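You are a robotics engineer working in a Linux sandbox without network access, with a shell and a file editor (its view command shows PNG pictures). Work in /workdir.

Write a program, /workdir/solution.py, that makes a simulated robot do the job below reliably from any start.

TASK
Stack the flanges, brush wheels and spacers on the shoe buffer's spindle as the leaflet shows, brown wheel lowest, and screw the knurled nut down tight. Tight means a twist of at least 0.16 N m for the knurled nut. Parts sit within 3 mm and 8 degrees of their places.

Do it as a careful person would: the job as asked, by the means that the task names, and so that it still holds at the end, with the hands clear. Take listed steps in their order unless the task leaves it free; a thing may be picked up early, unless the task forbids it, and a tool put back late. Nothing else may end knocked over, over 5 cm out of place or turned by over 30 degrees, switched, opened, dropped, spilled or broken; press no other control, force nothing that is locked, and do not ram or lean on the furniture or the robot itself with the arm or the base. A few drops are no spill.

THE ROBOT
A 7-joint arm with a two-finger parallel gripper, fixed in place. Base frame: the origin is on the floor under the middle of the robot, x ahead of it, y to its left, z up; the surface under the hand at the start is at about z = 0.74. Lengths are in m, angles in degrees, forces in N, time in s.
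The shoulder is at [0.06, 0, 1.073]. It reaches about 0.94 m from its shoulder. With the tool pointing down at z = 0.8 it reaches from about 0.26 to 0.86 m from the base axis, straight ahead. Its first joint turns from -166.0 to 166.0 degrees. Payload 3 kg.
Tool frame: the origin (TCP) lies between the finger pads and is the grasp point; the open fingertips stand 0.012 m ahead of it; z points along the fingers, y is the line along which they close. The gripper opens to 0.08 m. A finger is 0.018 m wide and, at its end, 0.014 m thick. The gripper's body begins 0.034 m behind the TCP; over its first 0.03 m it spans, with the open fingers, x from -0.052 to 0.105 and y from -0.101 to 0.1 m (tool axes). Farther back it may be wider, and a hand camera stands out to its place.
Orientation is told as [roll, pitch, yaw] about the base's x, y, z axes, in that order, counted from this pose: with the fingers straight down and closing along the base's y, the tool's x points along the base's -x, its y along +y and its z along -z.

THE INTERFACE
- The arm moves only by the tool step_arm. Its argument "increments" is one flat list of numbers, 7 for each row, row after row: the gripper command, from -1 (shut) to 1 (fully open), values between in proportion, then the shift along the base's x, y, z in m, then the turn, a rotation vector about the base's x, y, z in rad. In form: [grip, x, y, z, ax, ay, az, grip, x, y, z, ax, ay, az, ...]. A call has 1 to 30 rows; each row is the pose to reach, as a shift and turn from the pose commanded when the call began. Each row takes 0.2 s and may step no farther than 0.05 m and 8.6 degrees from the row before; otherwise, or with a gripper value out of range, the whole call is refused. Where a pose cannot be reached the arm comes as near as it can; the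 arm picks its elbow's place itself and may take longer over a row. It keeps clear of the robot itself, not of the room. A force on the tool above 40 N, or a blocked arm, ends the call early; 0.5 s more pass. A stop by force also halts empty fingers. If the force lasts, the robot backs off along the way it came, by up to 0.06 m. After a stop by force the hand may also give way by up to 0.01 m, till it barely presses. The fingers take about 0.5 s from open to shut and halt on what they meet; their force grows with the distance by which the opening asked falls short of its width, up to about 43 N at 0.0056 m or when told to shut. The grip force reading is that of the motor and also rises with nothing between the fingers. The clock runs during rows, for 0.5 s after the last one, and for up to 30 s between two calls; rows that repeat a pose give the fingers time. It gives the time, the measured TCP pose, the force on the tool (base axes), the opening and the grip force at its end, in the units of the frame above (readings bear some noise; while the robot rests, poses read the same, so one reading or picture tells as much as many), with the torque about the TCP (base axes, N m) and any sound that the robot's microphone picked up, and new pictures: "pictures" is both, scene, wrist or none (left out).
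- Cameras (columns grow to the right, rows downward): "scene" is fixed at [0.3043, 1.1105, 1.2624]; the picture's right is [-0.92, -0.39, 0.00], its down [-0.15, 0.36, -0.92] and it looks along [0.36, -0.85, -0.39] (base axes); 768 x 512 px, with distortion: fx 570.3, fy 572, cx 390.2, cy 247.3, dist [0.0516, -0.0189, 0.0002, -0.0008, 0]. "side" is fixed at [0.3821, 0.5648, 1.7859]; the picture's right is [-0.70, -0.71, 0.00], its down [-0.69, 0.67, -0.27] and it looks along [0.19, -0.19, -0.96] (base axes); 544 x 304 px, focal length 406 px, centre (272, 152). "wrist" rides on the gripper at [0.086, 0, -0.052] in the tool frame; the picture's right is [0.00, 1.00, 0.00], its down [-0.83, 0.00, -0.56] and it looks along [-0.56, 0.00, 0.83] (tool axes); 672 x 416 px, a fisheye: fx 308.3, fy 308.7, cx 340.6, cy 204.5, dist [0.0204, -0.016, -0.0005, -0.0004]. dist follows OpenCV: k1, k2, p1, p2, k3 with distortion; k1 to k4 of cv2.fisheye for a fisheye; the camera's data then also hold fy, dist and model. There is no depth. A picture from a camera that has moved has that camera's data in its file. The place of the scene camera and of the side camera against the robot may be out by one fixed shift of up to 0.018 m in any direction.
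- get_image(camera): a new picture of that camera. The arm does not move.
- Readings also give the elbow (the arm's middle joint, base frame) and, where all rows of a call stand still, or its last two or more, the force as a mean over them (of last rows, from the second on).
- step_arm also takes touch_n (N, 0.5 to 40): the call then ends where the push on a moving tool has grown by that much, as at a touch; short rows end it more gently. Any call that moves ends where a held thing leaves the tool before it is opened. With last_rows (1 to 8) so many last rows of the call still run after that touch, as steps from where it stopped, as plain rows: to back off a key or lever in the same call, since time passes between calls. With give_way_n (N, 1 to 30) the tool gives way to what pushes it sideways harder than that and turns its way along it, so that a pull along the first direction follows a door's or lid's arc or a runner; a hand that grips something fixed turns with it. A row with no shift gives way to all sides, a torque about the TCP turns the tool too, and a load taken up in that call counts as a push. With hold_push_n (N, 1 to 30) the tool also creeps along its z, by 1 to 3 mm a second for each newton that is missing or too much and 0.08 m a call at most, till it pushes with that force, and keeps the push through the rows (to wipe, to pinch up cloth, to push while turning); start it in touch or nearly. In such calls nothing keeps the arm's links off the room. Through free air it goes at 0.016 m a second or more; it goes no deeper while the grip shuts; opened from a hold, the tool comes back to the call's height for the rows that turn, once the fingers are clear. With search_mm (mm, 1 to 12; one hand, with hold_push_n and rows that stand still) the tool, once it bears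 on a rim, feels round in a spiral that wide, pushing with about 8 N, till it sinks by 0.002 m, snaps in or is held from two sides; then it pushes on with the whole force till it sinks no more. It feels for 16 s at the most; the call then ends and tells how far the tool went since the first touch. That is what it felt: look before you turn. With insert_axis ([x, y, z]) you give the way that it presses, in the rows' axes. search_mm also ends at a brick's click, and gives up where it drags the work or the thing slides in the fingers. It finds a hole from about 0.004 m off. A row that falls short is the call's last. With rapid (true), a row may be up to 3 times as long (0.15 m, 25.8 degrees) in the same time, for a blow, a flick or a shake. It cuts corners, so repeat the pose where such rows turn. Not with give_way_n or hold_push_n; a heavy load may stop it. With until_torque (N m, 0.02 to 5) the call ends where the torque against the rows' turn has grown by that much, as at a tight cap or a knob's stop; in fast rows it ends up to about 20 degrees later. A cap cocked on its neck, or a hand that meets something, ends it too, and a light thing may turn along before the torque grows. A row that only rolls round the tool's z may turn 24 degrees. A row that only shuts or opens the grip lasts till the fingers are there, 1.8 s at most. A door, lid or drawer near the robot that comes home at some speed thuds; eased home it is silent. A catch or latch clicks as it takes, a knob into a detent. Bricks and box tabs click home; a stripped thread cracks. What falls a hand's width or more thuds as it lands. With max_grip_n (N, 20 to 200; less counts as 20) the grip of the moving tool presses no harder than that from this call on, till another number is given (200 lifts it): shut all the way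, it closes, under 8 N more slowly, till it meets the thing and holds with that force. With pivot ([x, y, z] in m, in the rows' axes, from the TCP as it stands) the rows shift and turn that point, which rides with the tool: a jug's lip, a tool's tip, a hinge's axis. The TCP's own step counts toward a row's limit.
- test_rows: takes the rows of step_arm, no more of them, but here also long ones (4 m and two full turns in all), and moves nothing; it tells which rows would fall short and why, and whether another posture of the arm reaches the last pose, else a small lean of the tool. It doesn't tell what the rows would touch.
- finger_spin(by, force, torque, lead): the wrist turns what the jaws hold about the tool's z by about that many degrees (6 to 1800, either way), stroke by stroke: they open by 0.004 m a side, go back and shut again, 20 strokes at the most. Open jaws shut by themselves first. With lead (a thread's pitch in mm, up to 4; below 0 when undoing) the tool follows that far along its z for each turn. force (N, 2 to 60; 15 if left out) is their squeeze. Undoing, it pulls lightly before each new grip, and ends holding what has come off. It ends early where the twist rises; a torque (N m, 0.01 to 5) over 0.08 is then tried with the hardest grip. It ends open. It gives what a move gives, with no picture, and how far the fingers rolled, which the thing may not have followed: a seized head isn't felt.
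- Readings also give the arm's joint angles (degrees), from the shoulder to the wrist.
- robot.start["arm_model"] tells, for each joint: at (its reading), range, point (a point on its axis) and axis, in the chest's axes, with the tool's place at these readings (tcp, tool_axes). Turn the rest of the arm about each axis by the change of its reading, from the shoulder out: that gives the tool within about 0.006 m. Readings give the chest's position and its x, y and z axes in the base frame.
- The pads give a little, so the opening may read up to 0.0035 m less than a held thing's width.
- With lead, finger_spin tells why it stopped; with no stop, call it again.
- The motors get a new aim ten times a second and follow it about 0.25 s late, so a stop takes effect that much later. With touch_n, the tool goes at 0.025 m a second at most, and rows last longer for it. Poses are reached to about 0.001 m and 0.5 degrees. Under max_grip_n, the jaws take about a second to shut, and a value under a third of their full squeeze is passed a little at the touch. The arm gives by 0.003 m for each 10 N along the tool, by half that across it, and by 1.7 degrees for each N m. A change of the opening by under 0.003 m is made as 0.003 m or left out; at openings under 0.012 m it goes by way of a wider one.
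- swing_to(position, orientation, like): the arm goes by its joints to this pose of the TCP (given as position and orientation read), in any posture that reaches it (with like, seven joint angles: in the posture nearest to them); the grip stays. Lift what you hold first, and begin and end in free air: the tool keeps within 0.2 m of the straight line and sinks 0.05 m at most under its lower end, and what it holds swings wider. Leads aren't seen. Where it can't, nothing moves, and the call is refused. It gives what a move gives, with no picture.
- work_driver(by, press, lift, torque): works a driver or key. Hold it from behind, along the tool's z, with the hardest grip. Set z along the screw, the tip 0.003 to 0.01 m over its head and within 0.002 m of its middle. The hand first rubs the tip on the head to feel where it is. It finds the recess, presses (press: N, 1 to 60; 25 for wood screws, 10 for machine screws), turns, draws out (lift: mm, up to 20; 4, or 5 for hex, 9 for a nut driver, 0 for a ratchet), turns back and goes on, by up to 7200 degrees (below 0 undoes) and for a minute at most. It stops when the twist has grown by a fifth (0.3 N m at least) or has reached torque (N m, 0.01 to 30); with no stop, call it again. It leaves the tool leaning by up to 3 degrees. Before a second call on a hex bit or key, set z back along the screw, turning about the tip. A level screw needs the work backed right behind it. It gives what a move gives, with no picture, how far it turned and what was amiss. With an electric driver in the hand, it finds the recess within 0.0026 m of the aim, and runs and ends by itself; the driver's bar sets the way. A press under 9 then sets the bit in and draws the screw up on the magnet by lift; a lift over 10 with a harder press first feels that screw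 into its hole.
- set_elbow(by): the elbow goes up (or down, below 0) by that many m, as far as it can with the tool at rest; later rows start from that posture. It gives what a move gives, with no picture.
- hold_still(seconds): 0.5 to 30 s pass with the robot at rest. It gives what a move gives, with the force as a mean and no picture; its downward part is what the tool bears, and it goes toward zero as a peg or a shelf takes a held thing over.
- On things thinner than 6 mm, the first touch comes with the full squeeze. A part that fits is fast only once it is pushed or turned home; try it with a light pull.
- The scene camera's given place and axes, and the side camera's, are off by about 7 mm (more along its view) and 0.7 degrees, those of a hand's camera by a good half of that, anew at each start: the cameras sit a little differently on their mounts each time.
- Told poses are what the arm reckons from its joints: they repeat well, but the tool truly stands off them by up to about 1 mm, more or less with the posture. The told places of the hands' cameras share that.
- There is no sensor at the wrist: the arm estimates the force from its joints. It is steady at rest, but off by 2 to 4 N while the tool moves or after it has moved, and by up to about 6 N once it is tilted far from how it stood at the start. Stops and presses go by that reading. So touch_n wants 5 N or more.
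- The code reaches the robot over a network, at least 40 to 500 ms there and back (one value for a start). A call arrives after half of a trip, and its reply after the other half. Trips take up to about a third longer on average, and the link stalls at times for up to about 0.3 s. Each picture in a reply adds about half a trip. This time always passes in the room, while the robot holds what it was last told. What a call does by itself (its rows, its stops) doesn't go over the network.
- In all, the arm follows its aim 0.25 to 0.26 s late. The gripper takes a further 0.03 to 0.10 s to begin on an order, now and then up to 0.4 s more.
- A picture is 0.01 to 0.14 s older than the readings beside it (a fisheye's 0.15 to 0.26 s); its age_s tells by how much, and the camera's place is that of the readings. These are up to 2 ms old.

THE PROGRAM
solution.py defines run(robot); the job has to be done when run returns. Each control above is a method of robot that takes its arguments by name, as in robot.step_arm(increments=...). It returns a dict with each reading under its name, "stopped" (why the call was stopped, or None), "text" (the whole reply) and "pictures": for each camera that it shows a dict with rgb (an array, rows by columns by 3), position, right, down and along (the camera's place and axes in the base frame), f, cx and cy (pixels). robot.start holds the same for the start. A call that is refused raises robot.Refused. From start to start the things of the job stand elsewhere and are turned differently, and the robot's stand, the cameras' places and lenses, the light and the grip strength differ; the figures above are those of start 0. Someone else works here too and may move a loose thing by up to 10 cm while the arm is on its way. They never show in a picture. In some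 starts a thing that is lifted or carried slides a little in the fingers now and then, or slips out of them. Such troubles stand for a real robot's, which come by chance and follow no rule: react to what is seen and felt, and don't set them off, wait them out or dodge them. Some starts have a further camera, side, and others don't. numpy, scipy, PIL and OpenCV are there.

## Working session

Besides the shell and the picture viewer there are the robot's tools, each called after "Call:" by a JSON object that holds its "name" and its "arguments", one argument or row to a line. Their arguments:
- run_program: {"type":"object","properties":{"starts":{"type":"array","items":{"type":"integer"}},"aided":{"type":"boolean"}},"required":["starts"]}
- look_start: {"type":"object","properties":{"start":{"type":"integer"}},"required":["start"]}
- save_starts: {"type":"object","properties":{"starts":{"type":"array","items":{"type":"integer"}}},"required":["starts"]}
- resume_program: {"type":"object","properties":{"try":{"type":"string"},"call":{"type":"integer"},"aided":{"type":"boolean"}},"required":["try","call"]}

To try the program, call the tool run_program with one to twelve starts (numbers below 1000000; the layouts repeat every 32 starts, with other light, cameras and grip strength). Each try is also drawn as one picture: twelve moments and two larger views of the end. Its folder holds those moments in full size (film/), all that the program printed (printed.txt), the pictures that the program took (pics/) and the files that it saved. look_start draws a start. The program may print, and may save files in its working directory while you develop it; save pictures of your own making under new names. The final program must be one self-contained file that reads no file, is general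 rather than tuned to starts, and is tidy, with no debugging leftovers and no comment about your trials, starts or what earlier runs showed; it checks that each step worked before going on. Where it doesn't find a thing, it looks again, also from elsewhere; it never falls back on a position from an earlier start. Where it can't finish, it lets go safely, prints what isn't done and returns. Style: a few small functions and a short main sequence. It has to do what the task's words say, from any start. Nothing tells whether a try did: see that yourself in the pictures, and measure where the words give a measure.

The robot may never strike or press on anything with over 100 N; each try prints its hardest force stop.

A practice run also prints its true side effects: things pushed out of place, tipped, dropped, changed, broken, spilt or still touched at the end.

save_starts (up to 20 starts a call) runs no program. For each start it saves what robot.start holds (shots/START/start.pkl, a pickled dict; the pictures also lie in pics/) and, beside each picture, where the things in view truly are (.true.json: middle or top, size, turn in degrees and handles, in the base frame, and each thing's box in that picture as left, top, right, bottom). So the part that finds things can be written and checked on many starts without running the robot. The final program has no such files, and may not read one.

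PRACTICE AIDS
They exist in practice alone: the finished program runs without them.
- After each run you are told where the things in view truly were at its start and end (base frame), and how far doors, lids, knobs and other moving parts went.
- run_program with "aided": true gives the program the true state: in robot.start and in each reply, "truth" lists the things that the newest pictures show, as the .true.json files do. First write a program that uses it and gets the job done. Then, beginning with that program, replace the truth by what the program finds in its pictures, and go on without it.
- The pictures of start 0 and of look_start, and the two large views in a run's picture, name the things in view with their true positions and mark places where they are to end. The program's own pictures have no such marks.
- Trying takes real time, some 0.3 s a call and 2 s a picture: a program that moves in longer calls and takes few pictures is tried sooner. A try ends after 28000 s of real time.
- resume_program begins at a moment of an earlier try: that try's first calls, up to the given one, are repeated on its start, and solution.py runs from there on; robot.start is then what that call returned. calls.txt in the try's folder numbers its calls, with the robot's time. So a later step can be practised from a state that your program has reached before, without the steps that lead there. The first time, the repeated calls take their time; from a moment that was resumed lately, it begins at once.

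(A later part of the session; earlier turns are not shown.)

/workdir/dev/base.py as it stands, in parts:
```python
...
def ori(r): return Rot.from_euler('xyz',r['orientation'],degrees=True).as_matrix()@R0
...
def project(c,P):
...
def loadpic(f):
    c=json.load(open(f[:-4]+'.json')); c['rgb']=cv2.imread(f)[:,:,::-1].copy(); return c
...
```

View /workdir/dev/t.png

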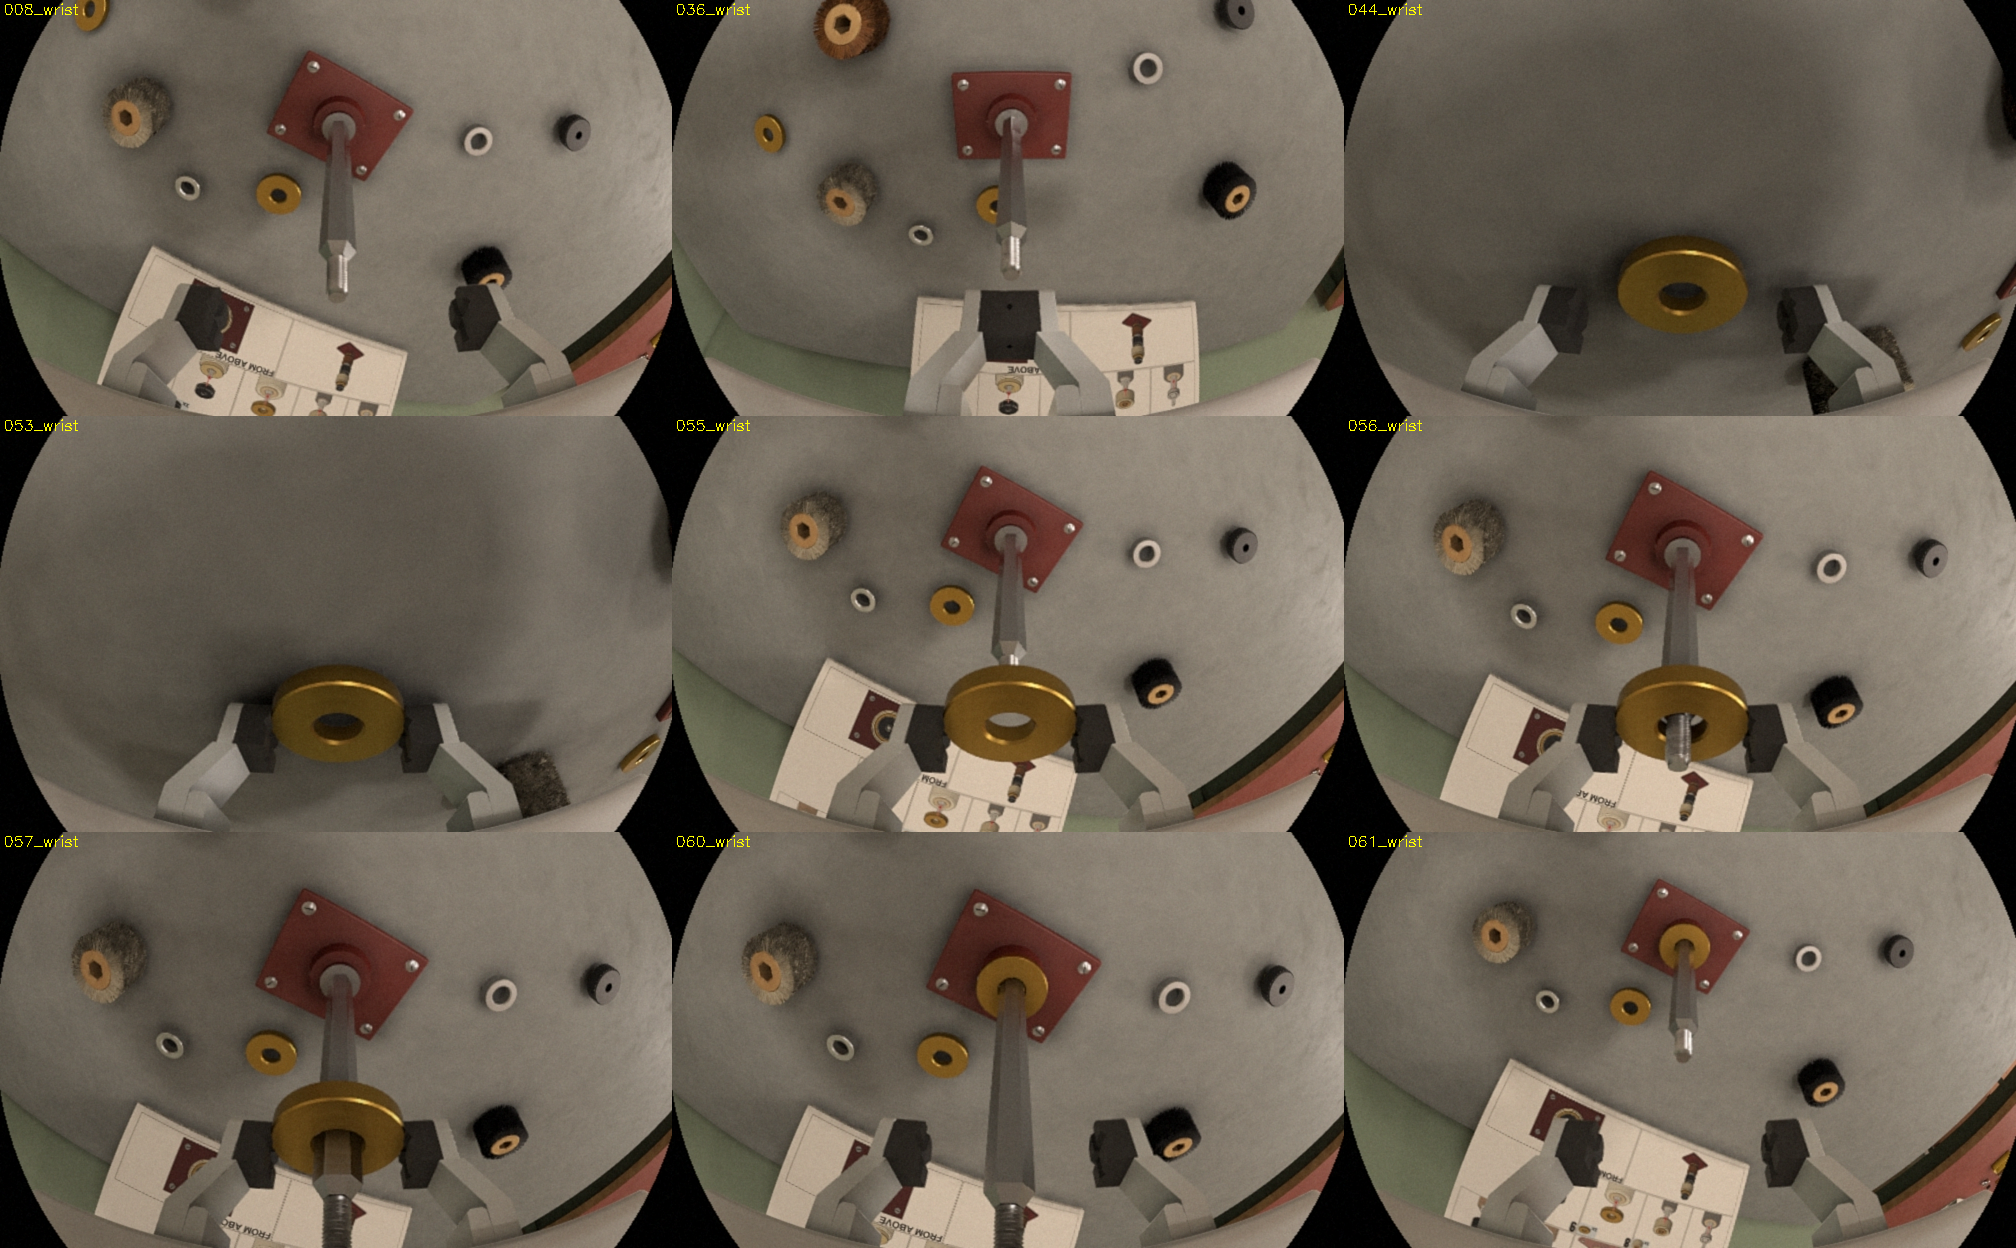

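```bash
cd /workdir; cat > dev/kin.py <<'E'
def unit(v):
    return v / np.linalg.norm(v, axis=-1, keepdims=True)

def block(x, y, z, step=0.012):
    axes = [np.linspace(a, b, max(2, int(np.ceil((b - a) / step)) + 1)) for a, b in (x, y, z)]
    return np.stack(np.meshgrid(*axes), -1).reshape(-1, 3)

class Kin:
    def __init__(self, start):
        m = start["arm_model"]
        chest, axes = np.array(start["chest position"]), np.array(start["chest axes"])
        self.q0, self.limits = np.radians(m["at"]), np.radians(m["range"])
        self.points = chest + np.array(m["point"]) @ axes
        self.axes = unit(np.array(m["axis"]) @ axes)
        self.tcp, self.R = np.array(start["position"]), ori(start)

    def forward(self, q):
        R, t = np.eye(3), np.zeros(3)
        points, axes = [], []
        for p, a, d in zip(self.points, self.axes, q - self.q0):
            points.append(R @ p + t)
            axes.append(R @ a)
            turn = cv2.Rodrigues(a * d)[0]
            R, t = R @ turn, R @ (p - turn @ p) + t
        return np.array(points), np.array(axes), R @ self.tcp + t, R @ self.R

    def balls(self, q):
        P, A, _, _ = self.forward(q)
        s = np.linspace(0, 1, 6)[:, None]
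        out = [(P[4] - A[4] * (0.22 + 0.16 * s), 0.062),
               (P[4] + A[5] * (0.085 - 0.04 * s) - A[4] * 0.22 * s, 0.05),
               (P[4] + A[5] * 0.08 * s, 0.056),
               (P[4] + (P[6] - A[6] * 0.107 - P[4]) * s, 0.052),
               (P[6] - A[6] * (0.03 + 0.11 * s), 0.05)]
        return np.vstack([c for c, _ in out]), np.repeat([r for _, r in out], 6)
E
cat > dev/ov.py <<'E'
import sys; sys.path.insert(0,'dev')
from base import *
import pickle
exec(open('dev/kin.py').read())
s=pickle.load(open('shots/0/start.pkl','rb')); K=Kin(s)
outs=[]
for f,q in [('runs/005_start0/pics/060_scene.png',[24.1, 29.8, 12.0, 104.9, -8.6, 46.1, 10.7]),('runs/004_start0/pics/008_scene.png',[13.7, 18.5, 22.1, 110.5, -9.2, 53.2, -49.7])]:
    c=loadpic(f); q=np.radians(q); P,A,p,R=K.forward(q); print(p)
    d=project(c,[0.5894,0.3709,0.926]); off=np.array([407,242])-d
    k=2.5
    im=cv2.resize(c['rgb'][:,:,::-1],None,fx=k,fy=k,interpolation=cv2.INTER_CUBIC)
    C,r=K.balls(q)
    for a,b in zip(C,r):
        uv=(project(c,a)+off)*k; cv2.circle(im,tuple(uv.astype(int)),int(k*c['f']*b/((a-c['position'])@c['along'])),(0,200,0),1)
    for bx in [((-.034,.034),(-.104,.104),(-.11,-.034)),((-.055,-.03),(-.025,.025),(-.1,-.034)),((.03,.11),(-.025,.025),(-.11,-.034))]:
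        V=np.array([[x,y,z] for x in bx[0] for y in bx[1] for z in bx[2]])
        U=((project(c,V@R.T+p)+off)*k).astype(int)
        for i in range(8):
            for j in (1,2,4):
                if not i&j: cv2.line(im,tuple(U[i]),tuple(U[i|j]),(0,0,255),1)
    outs.append(im[0:750,750:1700])
cv2.imwrite('dev/t.png',np.hstack(outs))
E
python3 dev/ov.py
```

```text
[0.59004842 0.37157808 0.89283357]
[0.56626109 0.34417833 0.97187809]
```

View /workdir/dev/t.png

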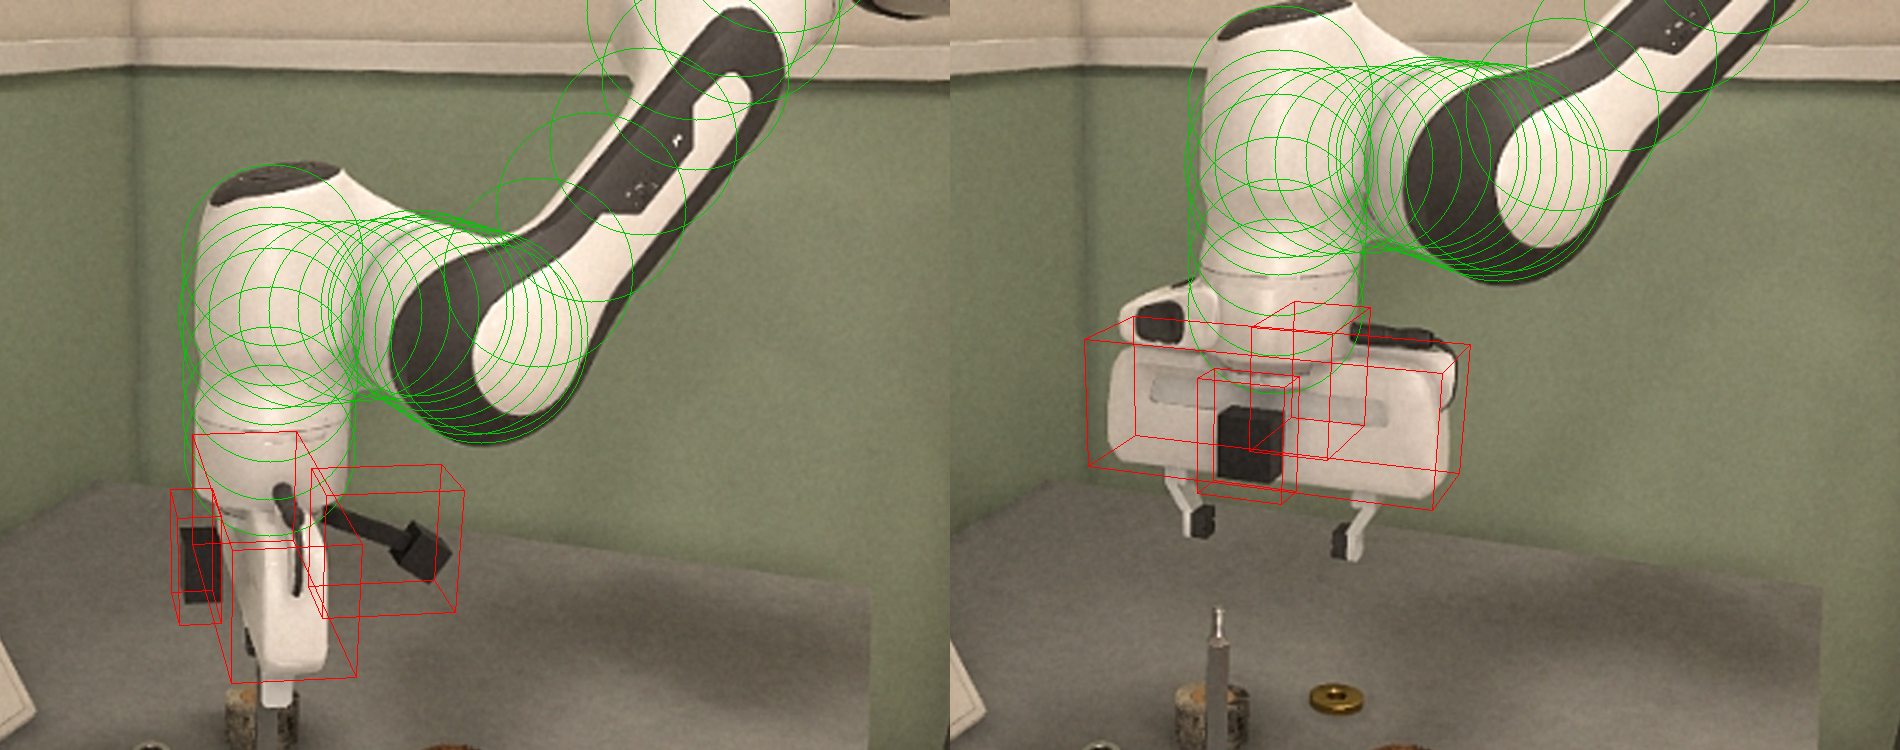

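```bash
cd /workdir; mkdir -p src; cat > src/a_head.py <<'E'
"""Stack the shoe buffer's spindle as the leaflet shows and tighten the knurled nut."""
from collections import namedtuple

import cv2
import numpy as np
from scipy.optimize import least_squares
from scipy.spatial.transform import Rotation

Kind = namedtuple("Kind", "name radius height bore grip")  # grip: TCP height over the part's foot
FLANGE = Kind("brass flange", 0.021, 0.008, 0.0083, 0.0138)
SPACER = Kind("spacer", 0.0135, 0.010, 0.0083, 0.0142)
BROWN = Kind("brown brush wheel", 0.027, 0.036, 0.0075, 0.026)
BLACK = Kind("black brush wheel", 0.027, 0.036, 0.0075, 0.026)
CREAM = Kind("cream wool wheel", 0.027, 0.036, 0.0075, 0.026)
NUT = Kind("knurled nut", 0.0175, 0.019, 0.0035, 0.016)
WHEELS = (BROWN, BLACK, CREAM)
STACK = (FLANGE, BROWN, SPACER, BLACK, SPACER, CREAM, FLANGE)

TABLE = 0.74                      # nominal; the spindle's tip is touched for the true height
PLATE, PLATE_TOP = (0.080, 0.100), 0.006
SCREWS = np.array([[i * 0.031, j * 0.041] for i in (-1, 1) for j in (-1, 1)])
COLLAR, HEX_TOP, TIP = 0.026, 0.162, 0.186   # heights on the spindle, over the table
FINGERTIP, PALM = 0.012, 0.034    # ahead of and behind the TCP
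TRAVEL = 0.245                    # TCP height at which a held part clears the spindle
UP = np.array([0.0, 0.0, 1.0])
TOOL_DOWN = np.diag([-1.0, 1.0, -1.0])


class Trouble(Exception):
    """A step that did not work and cannot be repeated."""


# ---------------------------------------------------------------- geometry

def unit(v):
    return v / np.linalg.norm(v, axis=-1, keepdims=True)


def wrap(angle, period=360.0):
    return (angle + period / 2) % period - period / 2


def about_z(degrees):
    return Rotation.from_euler("z", degrees, degrees=True).as_matrix()


def tool_axes(yaw, tilt=0.0):
    """Fingers down and closing level; a positive tilt points them away from the camera."""
    return Rotation.from_euler("yz", [-tilt, yaw], degrees=True).as_matrix() @ TOOL_DOWN


def read_pose(reply):
    turn = Rotation.from_euler("xyz", reply["orientation"], degrees=True).as_matrix()
    return np.array(reply["position"], float), turn @ TOOL_DOWN


def at(xy, z):
    return np.array([xy[0], xy[1], z])

E
cat > src/b_cam.py <<'E'

# ---------------------------------------------------------------- pictures

class Shot:
    """A picture with its camera; mount is the camera's error of place and turn in its own axes."""

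    def __init__(self, picture, mount=np.zeros(6)):
        self.picture = picture
        self.rgb = np.asarray(picture["rgb"], np.float32)
        axes = np.array([picture[k] for k in ("right", "down", "along")], float).T
        self.place = np.array(picture["position"], float) + axes @ mount[:3]
        self.axes = axes @ Rotation.from_rotvec(mount[3:]).as_matrix()

    def pixels(self, points):
        c = self.picture
        k = list(c.get("dist", [])) + [0.0] * 5
        x, y, z = np.moveaxis((points - self.place) @ self.axes, -1, 0)
        r = np.hypot(x, y) + 1e-12
        angle = np.arctan2(r, z)
        if c.get("model") == "fisheye":
            t = angle ** 2
            bent = angle * (1 + t * (k[0] + t * (k[1] + t * (k[2] + t * k[3]))))
        else:
            t = np.tan(np.minimum(angle, 1.0)) ** 2
            bent = np.sqrt(t) * (1 + t * (k[0] + t * (k[1] + t * k[4])))
        bent = np.where(angle < 1.05, bent, 9.0)
        return np.stack([c["cx"] + c["f"] * bent * x / r, c["cy"] + c.get("fy", c["f"]) * bent * y / r], -1)

    def colours(self, points):
        """The colours seen at a grid of points, NaN outside the picture."""
        uv = self.pixels(points).astype(np.float32)
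        return cv2.remap(self.rgb, uv, None, cv2.INTER_LINEAR, borderValue=(np.nan,) * 3)


def grid(centre, half, step):
    """A level square of points; rows run along y, columns along x."""
    s = np.arange(-round(half / step), round(half / step) + 1) * step
    x, y = np.meshgrid(s, s)
    return centre + np.stack([x, y, 0 * x], -1)


def tones(rgb):
    """Log brightness, red over green, green over blue."""
    r, g, b = np.moveaxis(np.log(rgb + 8.0), -1, 0)
    return np.stack([(r + 2 * g + b) / 4, r - g, g - b], -1)


def table_tone(shot):
    h, w = shot.rgb.shape[:2]
    t = tones(shot.rgb[h // 8:-h // 8:4, w // 6:-w // 6:4]).reshape(-1, 3)
    grey = np.hypot(t[:, 1], t[:, 2])
    return np.median(t[grey <= np.quantile(grey, 0.6)], 0)


def redness(shot, points):
    t = tones(shot.colours(points)) - table_tone(shot)
    return t[..., 1] - np.maximum(t[..., 2], 0), t


def find_plate(shot):
    """The spindle's red foot plate as (x, y, heading of its short side), or None."""
    step = 0.002
    points = grid(np.array([0.15, 0.0, TABLE + PLATE_TOP]), 0.9, step)
    red, tone = redness(shot, points)
    mask = cv2.morphologyEx((red > 0.3).astype(np.uint8), cv2.MORPH_CLOSE, np.ones((3, 3)))
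    found = []
    for outline in cv2.findContours(mask, cv2.RETR_EXTERNAL, cv2.CHAIN_APPROX_SIMPLE)[0]:
        middle, size, angle = cv2.minAreaRect(outline)
        misfit = np.abs(np.sort(size) * step - PLATE).sum()
        if misfit > 0.045 or cv2.contourArea(outline) < 0.5 * size[0] * size[1]:
            continue
        border = np.zeros_like(mask)
        cv2.polylines(border, [cv2.boxPoints((middle, np.add(size, 12), angle)).astype(np.int32)], True, 1)
        if np.nanmedian(tone[border > 0, 0]) < 0.25:   # the leaflet's drawing of it lies on white
            xy = points[0, 0, :2] + np.array(middle) * step
            found.append((misfit, np.array([*xy, angle + 90.0 * (size[0] > size[1])])))
    return min(found, key=lambda f: f[0])[1] if found else None


def screw_points(plate):
    return np.c_[SCREWS, np.zeros(4)] @ about_z(plate[2]).T + at(plate, TABLE + PLATE_TOP + 0.001)


def find_screws(shot, plate):
    """The pixels of the plate's screw heads that are in clear view, by their number."""
    step, found = 0.00025, {}
    for n, screw in enumerate(screw_points(plate)):
        points = grid(screw, 0.011, step)
        red = np.nan_to_num(redness(shot, points)[0])
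        level = np.quantile(red, 0.7)
        count, labels, stats, middles = cv2.connectedComponentsWithStats((red < level / 2).astype(np.uint8))
        for (x, y, w, h, area), middle in zip(stats[1:], middles[1:]):
            inside = min(x, y) > 0 and max(x + w, y + h) < len(red)
            if level > 0.3 and inside and 25e-6 < area * step ** 2 < 100e-6 and 0.7 < w / h < 1.4:
                found[n] = shot.pixels(points[0, 0] + at(middle * step, 0))
    return found


def calibrate(pictures, plate):
    """The hand camera's mount error and the plate's place that best explain all views of the screws."""
    seen = []
    for picture in pictures:
        shot = Shot(picture)
        here = find_plate(shot)
        if here is not None and np.linalg.norm(here[:2] - plate[:2]) < 0.04:
            here[2] = plate[2] + wrap(here[2] - plate[2], 180)
            screws = find_screws(shot, here)
            if len(screws) >= 2:
                seen.append((dict(picture, rgb=np.zeros((1, 1, 3))), list(screws), list(screws.values())))
    if len(seen) < 5:
        return None

    def misses(v):
        points = screw_points(v[6:])
        off = [(Shot(p, v[:6]).pixels(points[numbers]) - uv).ravel() for p, numbers, uv in seen]
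        return np.concatenate(off + [v[:3] / 0.015, v[3:6] / 0.025])

    fit = least_squares(misses, np.r_[np.zeros(6), plate], loss="soft_l1", f_scale=0.4, x_scale="jac")
    print('DBG calib', len(seen), len(fit.fun), np.round(fit.x, 4), 'med', np.median(np.abs(fit.fun)), 'max', np.abs(fit.fun).max())
    return (fit.x[:6], fit.x[6:]) if np.median(np.abs(fit.fun)) < 0.8 else None

E
cat > dev/t1.py <<'E'
import pickle,json,glob,time
exec(open('src/a_head.py').read()+open('src/b_cam.py').read())
def loadpic(f):
    c=json.load(open(f[:-4]+'.json')); c['rgb']=cv2.imread(f)[:,:,::-1].copy(); return c
for i in range(32):
    s=pickle.load(open(f'shots/{i}/start.pkl','rb'))
    o=[find_plate(Shot(s['pictures'][c])) for c in ['wrist','scene','side']]
    print(i,[None if p is None else np.round(p,3).tolist() for p in o], len(find_screws(Shot(s['pictures']['wrist']),o[0])) if o[0] is not None else None)
pics=[loadpic(f) for f in sorted(glob.glob('runs/005_start0/pics/0[01]*_wrist.png'))]
t=time.time(); calibrate(pics,np.array([0.585,0.365,0])); print(time.time()-t)
calibrate(pics[::2],np.array([0.585,0.365,0]));calibrate(pics[1::2],np.array([0.585,0.365,0]))
pics=[loadpic(f) for f in sorted(glob.glob('runs/004_start0/pics/0*_wrist.png'))]
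m,p=calibrate(pics,np.array([0.585,0.365,0]))
ims=[]
for n,P in [('013',[.496,.242,.776]),('019',[.588,.106,.748]),('027',[.468,.571,.759]),('027',[.54,.486,.75])]:
    s=Shot(loadpic(f'runs/004_start0/pics/{n}_wrist.png'),m)
    im=np.nan_to_num(s.colours(grid(np.array(P),0.035,0.00015))).astype(np.uint8)[:,:,::-1].copy()
    for r in range(5,35,5): cv2.circle(im,(233,233),int(r/0.15),(0,255,0),1)
    ims.append(im[::-1])
cv2.imwrite('dev/t.png',np.hstack(ims))
E
python3 dev/t1.py
```

```text
0 [[0.583, 0.369, 180.0], [0.601, 0.359, 180.0], [0.587, 0.363, 180.0]] 3
1 [[0.476, 0.499, 45.0], [0.483, 0.502, 45.0], [0.471, 0.512, 45.0]] 3
2 [[0.587, 0.265, 0.0], [0.581, 0.27, 180.0], [0.586, 0.268, 180.0]] 3
3 [[0.591, 0.377, 180.0], [0.577, 0.357, 180.0], [0.583, 0.362, 180.0]] 4
4 [[0.593, 0.273, 180.0], [0.606, 0.271, 180.0], [0.6, 0.27, 180.0]] 2
5 [[0.539, 0.496, 45.0], [0.546, 0.501, 45.0], [0.54, 0.502, 45.0]] 2
6 [[0.587, 0.268, 180.0], [0.584, 0.284, 180.0], [0.592, 0.282, 180.0]] 2
7 [[0.57, 0.467, 45.0], [0.586, 0.483, 45.0], [0.58, 0.479, 43.363]] 2
8 [[0.504, 0.463, 45.0], [0.559, 0.445, 45.0], [0.509, 0.469, 45.0]] 1
9 [[0.508, 0.398, 45.0], [0.553, 0.373, 45.807], [0.512, 0.405, 46.273]] 2
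10 [[0.59, -0.231, 180.0], [0.578, -0.241, 180.0], [0.591, -0.233, 180.0]] 3
11 [[0.403, -0.585, 135.0], [0.398, -0.593, 135.0], [0.399, -0.576, 135.0]] 2
12 [[0.588, 0.17, 180.0], [0.599, 0.172, 0.0], [0.593, 0.17, 178.264]] 3
13 [[0.591, 0.171, 180.0], [0.612, 0.163, 0.0], [0.595, 0.181, 180.0]] 2
14 [[0.592, 0.163, 0.0], [0.582, 0.176, 0.0], [0.61, 0.157, 180.0]] 2
15 [[0.503, 0.469, 45.0], [0.512, 0.463, 45.0], [0.508, 0.467, 45.0]] 2
16 [[0.581, 0.395, 45.0], [0.581, 0.393, 45.0], [0.575, 0.397, 45.0]] 0
17 [[0.472, 0.501, 45.0], [0.472, 0.496, 45.0], [0.474, 0.498, 45.0]] 3
18 [[0.473, 0.427, 45.0], [0.464, 0.433, 45.0], [0.471, 0.439, 45.0]] 2
19 [[0.591, 0.366, 180.0], [0.593, 0.375, 180.0], [0.591, 0.351, 180.0]] 2
20 [[0.506, 0.463, 45.0], [0.506, 0.479, 45.0], [0.508, 0.475, 45.0]] 3
21 [[0.585, 0.179, 180.0], [0.591, 0.191, 180.0], [0.582, 0.169, 180.0]] 2
22 [[0.506, 0.401, 45.0], [0.499, 0.378, 45.0], [0.514, 0.406, 45.0]] 1
23 [[0.468, 0.438, 45.0], [0.537, 0.386, 45.0], [0.46, 0.43, 45.0]] 3
24 [[0.476, 0.426, 45.0], [0.501, 0.433, 45.0], [0.483, 0.441, 45.0]] 4
25 [[0.502, 0.407, 45.0], [0.496, 0.396, 45.0], [0.515, 0.403, 45.0]] 2
26 [[0.643, 0.315, 180.0], [0.629, 0.3, 180.0], [0.642, 0.317, 180.0]] 2
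27 [[0.26, -0.578, 135.0], [0.255, -0.614, 135.0], [0.263, -0.586, 135.0]] 2
28 [[0.419, 0.534, 45.0], [0.475, 0.534, 45.0], [0.452, 0.541, 45.0]] 1
29 [[0.585, 0.068, 180.0], [0.585, 0.062, 180.0], [0.605, 0.081, 180.0]] 3
30 [[0.497, -0.54, 135.0], [0.502, -0.562, 135.0], [0.507, -0.548, 135.0]] 2
31 [[0.607, 0.356, 45.0], [0.622, 0.353, 45.0], [0.611, 0.351, 45.0]] 2
DBG calib 13 98 [ 0.0028  0.0027 -0.0038 -0.0061 -0.0079 -0.0007  0.5894  0.3707  0.0235] med 0.21665579877759455 max 1.373075451796126
0.8082234859466553
DBG calib 7 54 [ 3.700e-03  4.000e-03 -4.000e-03 -2.400e-03 -1.090e-02 -3.000e-04
  5.892e-01  3.708e-01 -9.630e-02] med 0.2586080493727941 max 1.1999070696852243
DBG calib 6 50 [-0.0007  0.0034 -0.0036 -0.0031  0.0039  0.0024  0.5894  0.3705  0.2001] med 0.14117339957147124 max 0.5696995515018557
DBG calib 8 60 [ 2.900e-03  2.500e-03 -2.500e-03 -5.900e-03 -7.600e-03 -3.000e-04
  5.896e-01  3.712e-01 -3.990e-02] med 0.26708406033229437 max 3.3080771184004334
```

View /workdir/dev/t.png

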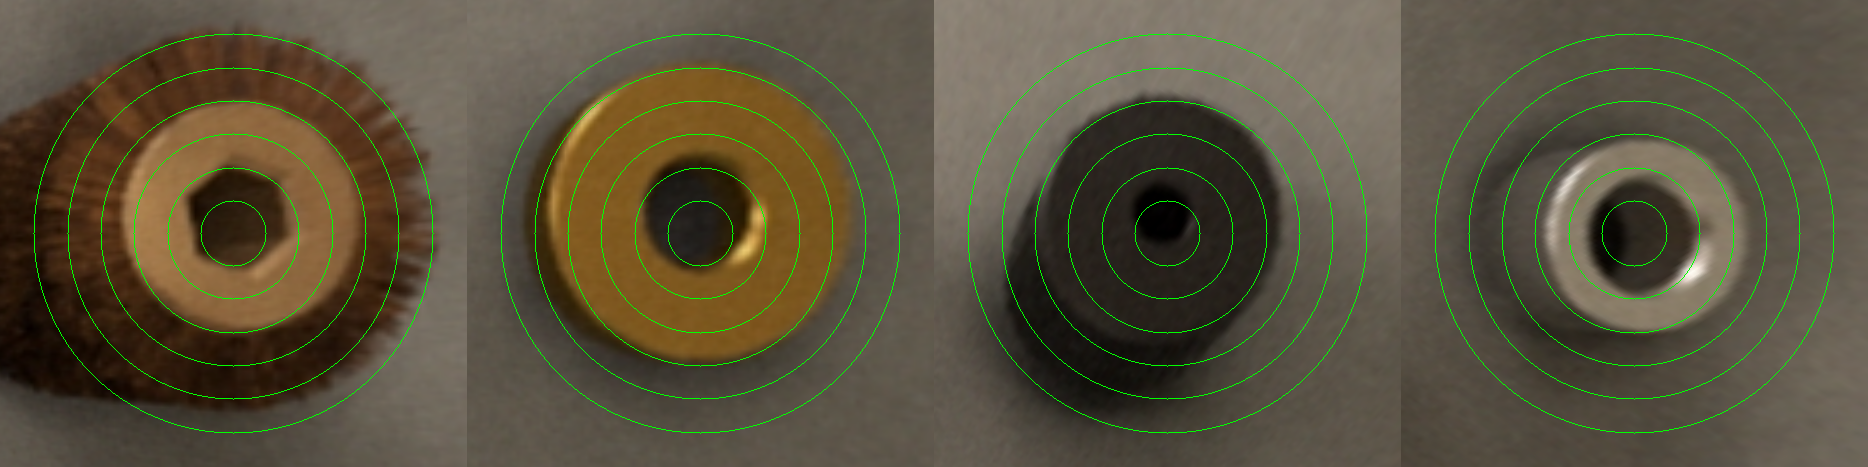

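```bash
cd /workdir; ls . src dev runs; cat runs/005_start0/pics/008_wrist.json
```

```text
.:
dev
pics
runs
shots
solution.py
src
start0

dev:
a.png
b.png
ba0.py
base.py
c.png
c1.png
c2.png
crop.py
e1.py
e2.py
kin.py
m_scene0.png
m_scene1.png
m_wrist0.png
m_wrist1.png
mont.py
ov.py
pad.png
sp.py
t.png
t1.py
tile.py

runs:
002_start1
004_start0
005_start0

src:
a_head.py
b_cam.py
{"position": [0.5135, 0.3283, 0.9924], "right": [-0.4981, 0.8671, -0.0002], "down": [0.7163, 0.4116, 0.5634], "along": [0.4886, 0.2805, -0.8261], "f": 308.3, "cx": 340.6, "cy": 204.5, "fy": 308.7, "dist": [0.0204, -0.016, -0.0005, -0.0004], "model": "fisheye", "age_s": 0.189}
```

```bash
cd /workdir; cat > src/d_plan.py <<'E'

# ---------------------------------------------------------------- planning

def block(x, y, z, step):
    spans = [np.linspace(a, b, int(np.ceil((b - a) / step)) + 1) for a, b in (x, y, z)]
    return np.stack(np.meshgrid(*spans), -1).reshape(-1, 3)


HAND = np.vstack([block((-0.032, 0.032), (-0.103, 0.103), (-0.14, -PALM), 0.013),
                  block((-0.053, -0.032), (-0.021, 0.021), (-0.095, -PALM), 0.011),
                  block((0.032, 0.108), (-0.021, 0.021), (-0.11, -PALM), 0.013)])
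FINGER = np.vstack([block((-0.009, 0.009), (0, 0.015), (-0.008, FINGERTIP), 0.006),
                    block((-0.011, 0.011), (0.008, 0.027), (-PALM, -0.014), 0.007)])


class Links:
    """The arm's kinematics, from the model in the start's readings."""

    def __init__(self, start):
        model = start["arm_model"]
        chest, axes = np.array(start["chest position"]), np.array(start["chest axes"])
        self.start, self.limits = np.radians(model["at"]), np.radians(model["range"])
        self.points = chest + np.array(model["point"]) @ axes
        self.axes = unit(np.array(model["axis"]) @ axes)
        self.tool = read_pose(start)

    def bearing(self, place):
        x, y = place[:2] - self.points[0, :2]
        return np.degrees(np.arctan2(y, x))

    def forward(self, q):
        turn, shift, points, axes = np.eye(3), np.zeros(3), [], []
        for point, axis, angle in zip(self.points, self.axes, q - self.start):
            points.append(turn @ point + shift)
            axes.append(turn @ axis)
            joint = cv2.Rodrigues(axis * angle)[0]
            turn, shift = turn @ joint, turn @ (point - joint @ point) + shift
        return np.array(points), np.array(axes), turn @ self.tool[0] + shift, turn @ self.tool[1]

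    def solve(self, place, yaw, tilt):
        """Joint angles with the elbow up for a tool pose, or None if it is out of easy reach."""
        bearing, goal = self.bearing(place), tool_axes(yaw, tilt)
        q = np.radians([bearing, 30, 0, 100, 0, 50, bearing - yaw])
        for _ in range(30):
            points, axes, tcp, turn = self.forward(q)
            miss = np.r_[place - tcp, 0.3 * Rotation.from_matrix(goal @ turn.T).as_rotvec()]
            if np.linalg.norm(miss) < 4e-4:
                inside = np.minimum(q - self.limits[:, 0], self.limits[:, 1] - q).min() > 0.05
                return q if inside and q[3] > np.radians(36) else None
            jacobian = np.c_[np.cross(axes, tcp - points), 0.3 * axes].T * [1, 1, 0.1, 1, 1, 1, 1]
            step = jacobian.T @ np.linalg.solve(jacobian @ jacobian.T + 2e-5 * np.eye(6), miss)
            q = q + step * [1, 1, 0.1, 1, 1, 1, 1] * min(1.0, 0.4 / np.abs(step).max())
        return None

    def balls(self, q):
        """Middles and radii of balls that enclose the forearm and the wrist."""
        p, a, _, _ = self.forward(q)
        s = np.linspace(0, 1, 8)[:, None]
        chains = [(p[4] - a[4] * (0.22 + 0.16 * s), 0.062),
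                  (p[4] + a[5] * (0.085 - 0.04 * s) - a[4] * 0.22 * s, 0.05),
                  (p[4] + a[5] * 0.08 * s, 0.056),
                  (p[4] + (p[6] - a[6] * 0.107 - p[4]) * s, 0.052),
                  (p[6] - a[6] * (0.03 + 0.11 * s), 0.048)]
        return np.vstack([c for c, _ in chains]), np.repeat([r for _, r in chains], len(s))


def post_distance(points, xy, radius, top):
    side = np.linalg.norm(points[:, :2] - xy[:2], axis=1) - radius
    over = points[:, 2] - top
    return np.hypot(np.maximum(side, 0), np.maximum(over, 0)) + np.minimum(np.maximum(side, over), 0)


def leaflet_distance(points, leaflet):
    """To the wedge under the leaflet, which leans back from its lower edge."""
    foot, heading, half_width = leaflet
    back, side, up = ((points - foot) @ about_z(heading)).T
    return np.max([0.42 * up - 0.91 * back, np.abs(side) - half_width, up - 0.27], axis=0)


def opening_for(kind):
    return min(0.08, 2 * kind.radius + 0.018)


def grasp_place(kind, centre, yaw, tilt):
    """The TCP's place for gripping a part whose foot has its middle at centre."""
    axes = tool_axes(yaw, tilt)
    corner = FINGERTIP * np.cos(np.radians(tilt)) + 0.009 * abs(np.sin(np.radians(tilt)))
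    pad = np.array([np.clip(tilt / 5000, -0.004, 0.004), 0, 0.008])
    return at(centre - axes @ pad, centre[2] + kind.grip - FINGERTIP + corner)


def clearance(links, posts, leaflet, table, place, yaw, tilt, opening):
    """The least gap between the robot and the things on the table at a pose; None if out of reach."""
    q = links.solve(place, yaw, tilt)
    if q is None:
        return None
    axes = tool_axes(yaw, tilt)
    finger = FINGER + [0, opening / 2, 0]
    middles, radii = links.balls(q)
    hand = HAND @ axes.T + place
    points = np.vstack([middles, hand, np.vstack([finger, finger * [1, -1, 1]]) @ axes.T + place])
    gaps = np.min([post_distance(points, *post) for post in posts], axis=0)
    if leaflet is not None:
        gaps = np.minimum(gaps, leaflet_distance(points, leaflet))
    gaps[:len(radii)] -= radii
    return min(gaps.min(), hand[:, 2].min() - table)

E
cat >> src/b_cam.py <<'E'

def find_leaflet(shot, plate, away):
    """The middle of the leaflet's lower edge, the heading in which it leans, and half its width."""
    step = 0.004
    points = grid(at(plate, TABLE) + about_z(away)[:, 0] * 0.3, 0.6, step)
    paper = tones(shot.colours(points))[..., 0] - table_tone(shot)[0] > 0.2
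    paper = cv2.morphologyEx(paper.astype(np.uint8), cv2.MORPH_OPEN, np.ones((3, 3)))
    paper = cv2.morphologyEx(paper, cv2.MORPH_CLOSE, np.ones((3, 3)))
    count, labels, stats, _ = cv2.connectedComponentsWithStats(paper)
    if count < 2 or stats[1:, 4].max() * step ** 2 < 0.02:
        return None
    sheet = points[labels == 1 + stats[1:, 4].argmax()]
    fronts = []
    for heading in away + np.arange(-40, 41):
        turned = sheet @ about_z(heading)
        fronts.append((heading, turned[turned[:, 0] < turned[:, 0].min() + 0.02]))
    heading, front = max(fronts, key=lambda f: len(f[1]))
    foot = about_z(heading) @ [front[:, 0].min(), (front[:, 1].min() + front[:, 1].max()) / 2, TABLE]
    return foot, heading, max(0.21, 0.42 - np.ptp(front[:, 1]) / 2)

E
cat > dev/t2.py <<'E'
import pickle,json,glob,time
exec(open('src/a_head.py').read()+open('src/b_cam.py').read()+open('src/d_plan.py').read())
K={k.name:k for k in (FLANGE,SPACER,BROWN,BLACK,CREAM,NUT)}
for i in range(32):
    s=pickle.load(open(f'shots/{i}/start.pkl','rb')); L=Links(s)
    sh=Shot(s['pictures']['wrist']); plate=find_plate(sh)
    away=L.bearing(plate)+wrap(plate[2]-L.bearing(plate),180)
    lf=find_leaflet(Shot(s['pictures']['side']),plate,away); lw=find_leaflet(sh,plate,away)
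    f=lambda l: None if l is None else (np.round((l[0]-at(plate,0))@about_z(away),2)[:2].tolist(),round(l[1]-away),round(l[2],2))
    print(i,'away-bearing %.0f'%(away-L.bearing(plate)),f(lf),f(lw))
    tr=json.load(open(f'shots/{i}/pics/000_scene.true.json'))['things']
    for t in tr:
        k=K[t['name']]; c=at(t['centre'],TABLE); b=L.bearing(c)
        posts=[(plate,0.009,TABLE+TIP),(plate,0.03,TABLE+(0.17 if k in(NUT,FLANGE) else 0.13)),(plate,0.06,TABLE+0.008)]+[(np.array(u['centre']),K[u['name']].radius,TABLE+K[u['name']].height) for u in tr if u is not t]
        out=[]
        for tl in [0,8,16,24,32,40]:
            best=(-9,0,0)
            for tilt in {tl,-tl}:
                for rel in range(-105,200,15):
                    g=clearance(L,posts,lf,TABLE,grasp_place(k,c,b+rel,tilt),b+rel,tilt,opening_for(k))
                    if g is not None and g>best[0]: best=(round(g*1000),rel,tilt) if g*1000>best[0] or best[0]==-9 else best
            out.append(best)
            if best[0]>=10: break
        if len(out)>1: print('    ',k.name,'r=%.3f d=%.3f'%(np.hypot(c[0]-.06,c[1]),np.linalg.norm(c[:2]-plate[:2])),out)
E
sed -i 's/if g is not None and g>best\[0\]: best=.*/if g is not None and g*1000>best[0]: best=(round(g*1000),rel,tilt)/; s/best=(-9,0,0)/best=(-99,0,0)/' dev/t2.py; time python3 dev/t2.py 2>&1 | sed 's/np.float64//g'
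```

```text
0 away-bearing -35 ([0.27, 0.07], -4, 0.21) ([0.27, 0.09], -4, 0.21)
     brass flange r=0.718 d=0.101 [(-21, -90, 0), (-5, 150, 8), (18, 150, 16)]
     black brush wheel r=0.854 d=0.253 [(-99, 0, 0), (-99, 0, 0), (-99, 0, 0), (38, 195, -24)]
1 away-bearing -5 ([0.26, 0.08], -9, 0.21) ([0.25, 0.06], -9, 0.21)
     spacer r=0.746 d=0.148 [(-15, 45, 0), (15, -45, -8)]
     black brush wheel r=0.888 d=0.363 [(-99, 0, 0), (-99, 0, 0), (-99, 0, 0), (-99, 0, 0), (-99, 0, 0), (21, 165, -40)]
     cream wool wheel r=0.840 d=0.301 [(-99, 0, 0), (-99, 0, 0), (46, 195, -16)]
2 away-bearing -27 ([0.25, -0.01], 0, 0.21) ([0.24, -0.0], 1, 0.21)
     spacer r=0.696 d=0.107 [(-19, -60, 0), (5, 180, 8), (19, 195, 16)]
     knurled nut r=0.702 d=0.140 [(-14, 195, 0), (15, 165, 8)]
3 away-bearing -35 ([0.24, -0.11], 1, 0.21) ([0.25, -0.09], 1, 0.21)
     knurled nut r=0.709 d=0.115 [(-14, 60, 0), (1, 120, 8), (15, 165, 16)]
4 away-bearing -27 ([0.26, -0.05], -2, 0.21) ([0.26, -0.03], -2, 0.21)
     brass flange r=0.704 d=0.138 [(-18, -105, 0), (12, 150, 8)]
5 away-bearing -1 ([0.22, 0.11], -5, 0.21) ([0.22, 0.12], -6, 0.21)
     black brush wheel r=0.818 d=0.141 [(-99, 0, 0), (-14, 30, 8), (1, 60, 16), (7, 60, 24), (1, 60, 32), (-14, 45, 40)]
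     cream wool wheel r=0.829 d=0.194 [(-99, 0, 0), (-99, 0, 0), (40, 135, -16)]
     brass flange r=0.607 d=0.083 [(0, 0, 0), (5, 0, 8), (10, 0, 16)]
     knurled nut r=0.822 d=0.262 [(-99, 0, 0), (12, 180, -8)]
6 away-bearing -27 ([0.26, 0.08], 3, 0.21) ([0.25, 0.07], 3, 0.21)
     brass flange r=0.689 d=0.178 [(5, -105, 0), (26, 105, 8)]
     brass flange r=0.692 d=0.103 [(-21, 195, 0), (1, 180, 8), (19, 150, 16)]
7 away-bearing 3 ([0.24, 0.06], -4, 0.21) ([0.22, 0.1], -3, (0.26))
     brown brush wheel r=0.836 d=0.352 [(-99, 0, 0), (-99, 0, 0), (46, 195, -16)]
     knurled nut r=0.834 d=0.148 [(-99, 0, 0), (-99, 0, 0), (-35, 30, 16), (-28, 45, 24), (-9, 60, 32), (-24, 45, 40)]
8 away-bearing -1 ([0.24, 0.11], -1, 0.21) ([0.24, 0.1], -1, 0.21)
     black brush wheel r=0.801 d=0.276 [(-99, 0, 0), (53, 135, -8)]
     cream wool wheel r=0.776 d=0.135 [(5, -60, 0), (26, 45, -8)]
9 away-bearing 3 ([0.24, 0.07], 8, 0.21) ([0.24, 0.05], 8, 0.21)
     spacer r=0.726 d=0.133 [(-9, -105, 0), (21, 165, 8)]
10 away-bearing 24 ([0.21, 0.13], -4, 0.21) ([0.22, 0.14], -5, 0.21)
     knurled nut r=0.682 d=0.116 [(-18, 195, 0), (8, 150, 8), (22, 15, -16)]
11 away-bearing 15 ([0.26, 0.03], 2, 0.21) ([0.27, 0.02], 2, 0.21)
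     brown brush wheel r=0.789 d=0.130 [(-6, -90, 0), (12, -75, -8)]
     spacer r=0.745 d=0.078 [(-7, -15, 0), (-3, 195, 8), (-4, 75, -16), (-3, 75, -24), (-3, 75, -32), (-6, 90, -40)]
     cream wool wheel r=0.849 d=0.267 [(-99, 0, 0), (-99, 0, 0), (-99, 0, 0), (26, 165, -24)]
12 away-bearing -18 ([0.25, 0.12], 10, 0.21) ([0.25, 0.12], 10, 0.21)
     spacer r=0.631 d=0.079 [(-21, 195, 0), (-8, 165, 8), (7, 165, 16), (4, 165, 24), (-3, 30, -32), (-2, 30, -40)]
     cream wool wheel r=0.606 d=0.135 [(4, -105, 0), (19, 120, 8)]
13 away-bearing -18 ([0.26, -0.12], 1, 0.21) ([0.26, -0.06], 4, (0.28))
     brown brush wheel r=0.595 d=0.118 [(6, -105, 0), (22, 120, -8)]
14 away-bearing -17 ([0.25, -0.01], 5, 0.21) ([0.23, 0.02], 4, 0.21)
     spacer r=0.668 d=0.137 [(-15, -30, 0), (16, 150, 8)]
     brass flange r=0.689 d=0.137 [(0, 195, 0), (24, 195, 8)]
15 away-bearing -2 ([0.24, -0.09], -3, 0.21) ([0.24, -0.09], -3, 0.21)
     brass flange r=0.796 d=0.163 [(6, -90, 0), (5, 75, 8), (8, -105, -16), (11, -105, -24)]
     knurled nut r=0.568 d=0.077 [(-6, 0, 0), (-1, 0, 8), (5, 0, 16), (6, 0, 24), (-1, 135, -32), (-2, 135, -40)]
16 away-bearing 8 ([0.26, 0.03], 6, 0.21) ([0.26, 0.01], 6, 0.21)
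     brown brush wheel r=0.822 d=0.172 [(-99, 0, 0), (3, 15, 8), (1, 45, 16), (13, 60, 24)]
     spacer r=0.572 d=0.090 [(7, 30, 0), (12, 30, 8)]
     brass flange r=0.733 d=0.100 [(2, 75, 0), (13, 180, 8)]
17 away-bearing -6 ([0.25, -0.04], 7, (0.21)) ([0.25, 0.03], 5, (0.28))
     brown brush wheel r=0.769 d=0.125 [(-3, 195, 0), (21, 150, 8)]
18 away-bearing -1 ([0.27, -0.07], 1, 0.21) ([0.26, -0.02], 1, (0.27))
     spacer r=0.675 d=0.111 [(-21, 195, 0), (-2, 135, 8), (4, 120, 16), (-1, -90, -24), (1, -105, -32), (2, -105, -40)]
19 away-bearing -35 ([0.26, -0.11], -5, 0.21) ([0.27, -0.1], -4, 0.21)
     black brush wheel r=0.816 d=0.177 [(-99, 0, 0), (29, 135, -8)]
     cream wool wheel r=0.781 d=0.162 [(9, -105, 0), (36, -60, -8)]
     knurled nut r=0.807 d=0.214 [(-99, 0, 0), (34, -60, 8)]
20 away-bearing -1 ([0.24, 0.13], 0, 0.21) ([0.24, 0.05], 0, (0.28))
     brass flange r=0.728 d=0.158 [(-5, 0, 0), (12, -90, -8)]
     brown brush wheel r=0.806 d=0.193 [(-99, 0, 0), (31, 60, 8)]
     knurled nut r=0.778 d=0.144 [(8, 135, 0), (21, 75, -8)]
21 away-bearing -19 ([0.24, -0.03], 4, (0.21)) ([0.25, -0.01], 4, 0.21)
     brass flange r=0.694 d=0.140 [(-1, 195, 0), (21, 30, -8)]
     knurled nut r=0.586 d=0.064 [(-14, 15, 0), (-10, 15, -8), (-6, 195, 16), (-4, 195, 24), (-4, 105, -32), (-4, 105, -40)]
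22 away-bearing 3 ([0.26, 0.0], 8, 0.21) ([0.25, -0.01], 9, 0.21)
     brass flange r=0.520 d=0.087 [(3, -30, 0), (8, -30, 8), (14, -30, 16)]
     knurled nut r=0.692 d=0.093 [(-19, -60, 0), (-2, 180, 8), (20, 180, 16)]
23 away-bearing -2 ([0.22, 0.09], -5, 0.21) ([0.24, 0.05], -6, (0.25))
     brass flange r=0.714 d=0.141 [(-14, -105, 0), (14, 135, 8)]
24 away-bearing -1 ([0.27, -0.04], -6, 0.21) ([0.25, -0.04], -6, 0.21)
     black brush wheel r=0.673 d=0.086 [(-2, 195, 0), (8, 165, 8), (13, 195, 16)]
25 away-bearing 2 ([0.27, -0.04], 7, 0.21) ([0.26, 0.06], 6, (0.27))
     black brush wheel r=0.668 d=0.112 [(-8, -15, 0), (8, 135, 8), (29, 150, 16)]
     knurled nut r=0.745 d=0.149 [(8, 45, 0), (29, 45, -8)]
26 away-bearing -28 ([0.25, -0.02], -2, 0.21) ([0.26, -0.02], -1, 0.21)
     brass flange r=0.754 d=0.145 [(-16, -105, 0), (13, 135, 8)]
     knurled nut r=0.841 d=0.269 [(-99, 0, 0), (-99, 0, 0), (22, 180, -16)]
27 away-bearing 26 ([0.26, -0.11], 5, 0.21) ([0.26, -0.1], 6, 0.21)
     brown brush wheel r=0.847 d=0.281 [(-99, 0, 0), (-99, 0, 0), (-99, 0, 0), (34, 195, -24)]
     spacer r=0.681 d=0.121 [(-20, 195, 0), (0, 135, 8), (19, 165, 16)]
     spacer r=0.718 d=0.107 [(-19, 195, 0), (5, 195, 8), (19, 165, 16)]
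     cream wool wheel r=0.836 d=0.394 [(-99, 0, 0), (-99, 0, 0), (46, 195, -16)]
28 away-bearing -11 ([0.24, 0.07], -7, 0.21) ([0.19, -0.05], -7, (0.36))
     black brush wheel r=0.874 d=0.366 [(-99, 0, 0), (-99, 0, 0), (-99, 0, 0), (-99, 0, 0), (30, 165, -32)]
29 away-bearing -7 ([0.26, -0.01], 0, 0.21) ([0.23, -0.01], -1, 0.21)
30 away-bearing 6 ([0.25, 0.01], 3, 0.21) ([0.24, 0.01], 4, 0.21)
     brown brush wheel r=0.838 d=0.179 [(-99, 0, 0), (-99, 0, 0), (-7, 30, 16), (14, 45, 24)]
     spacer r=0.769 d=0.098 [(7, -105, 0), (15, 195, 8)]
     spacer r=0.624 d=0.088 [(4, 45, 0), (9, 45, 8), (14, 45, 16)]
     knurled nut r=0.817 d=0.210 [(-99, 0, 0), (42, 150, -8)]
31 away-bearing 12 ([0.23, -0.13], -3, 0.21) ([0.23, -0.12], -4, 0.21)
     knurled nut r=0.845 d=0.280 [(-99, 0, 0), (-99, 0, 0), (-99, 0, 0), (28, 180, -24)]
real	0m31.284s
user	0m30.022s
sys	0m1.031s
```

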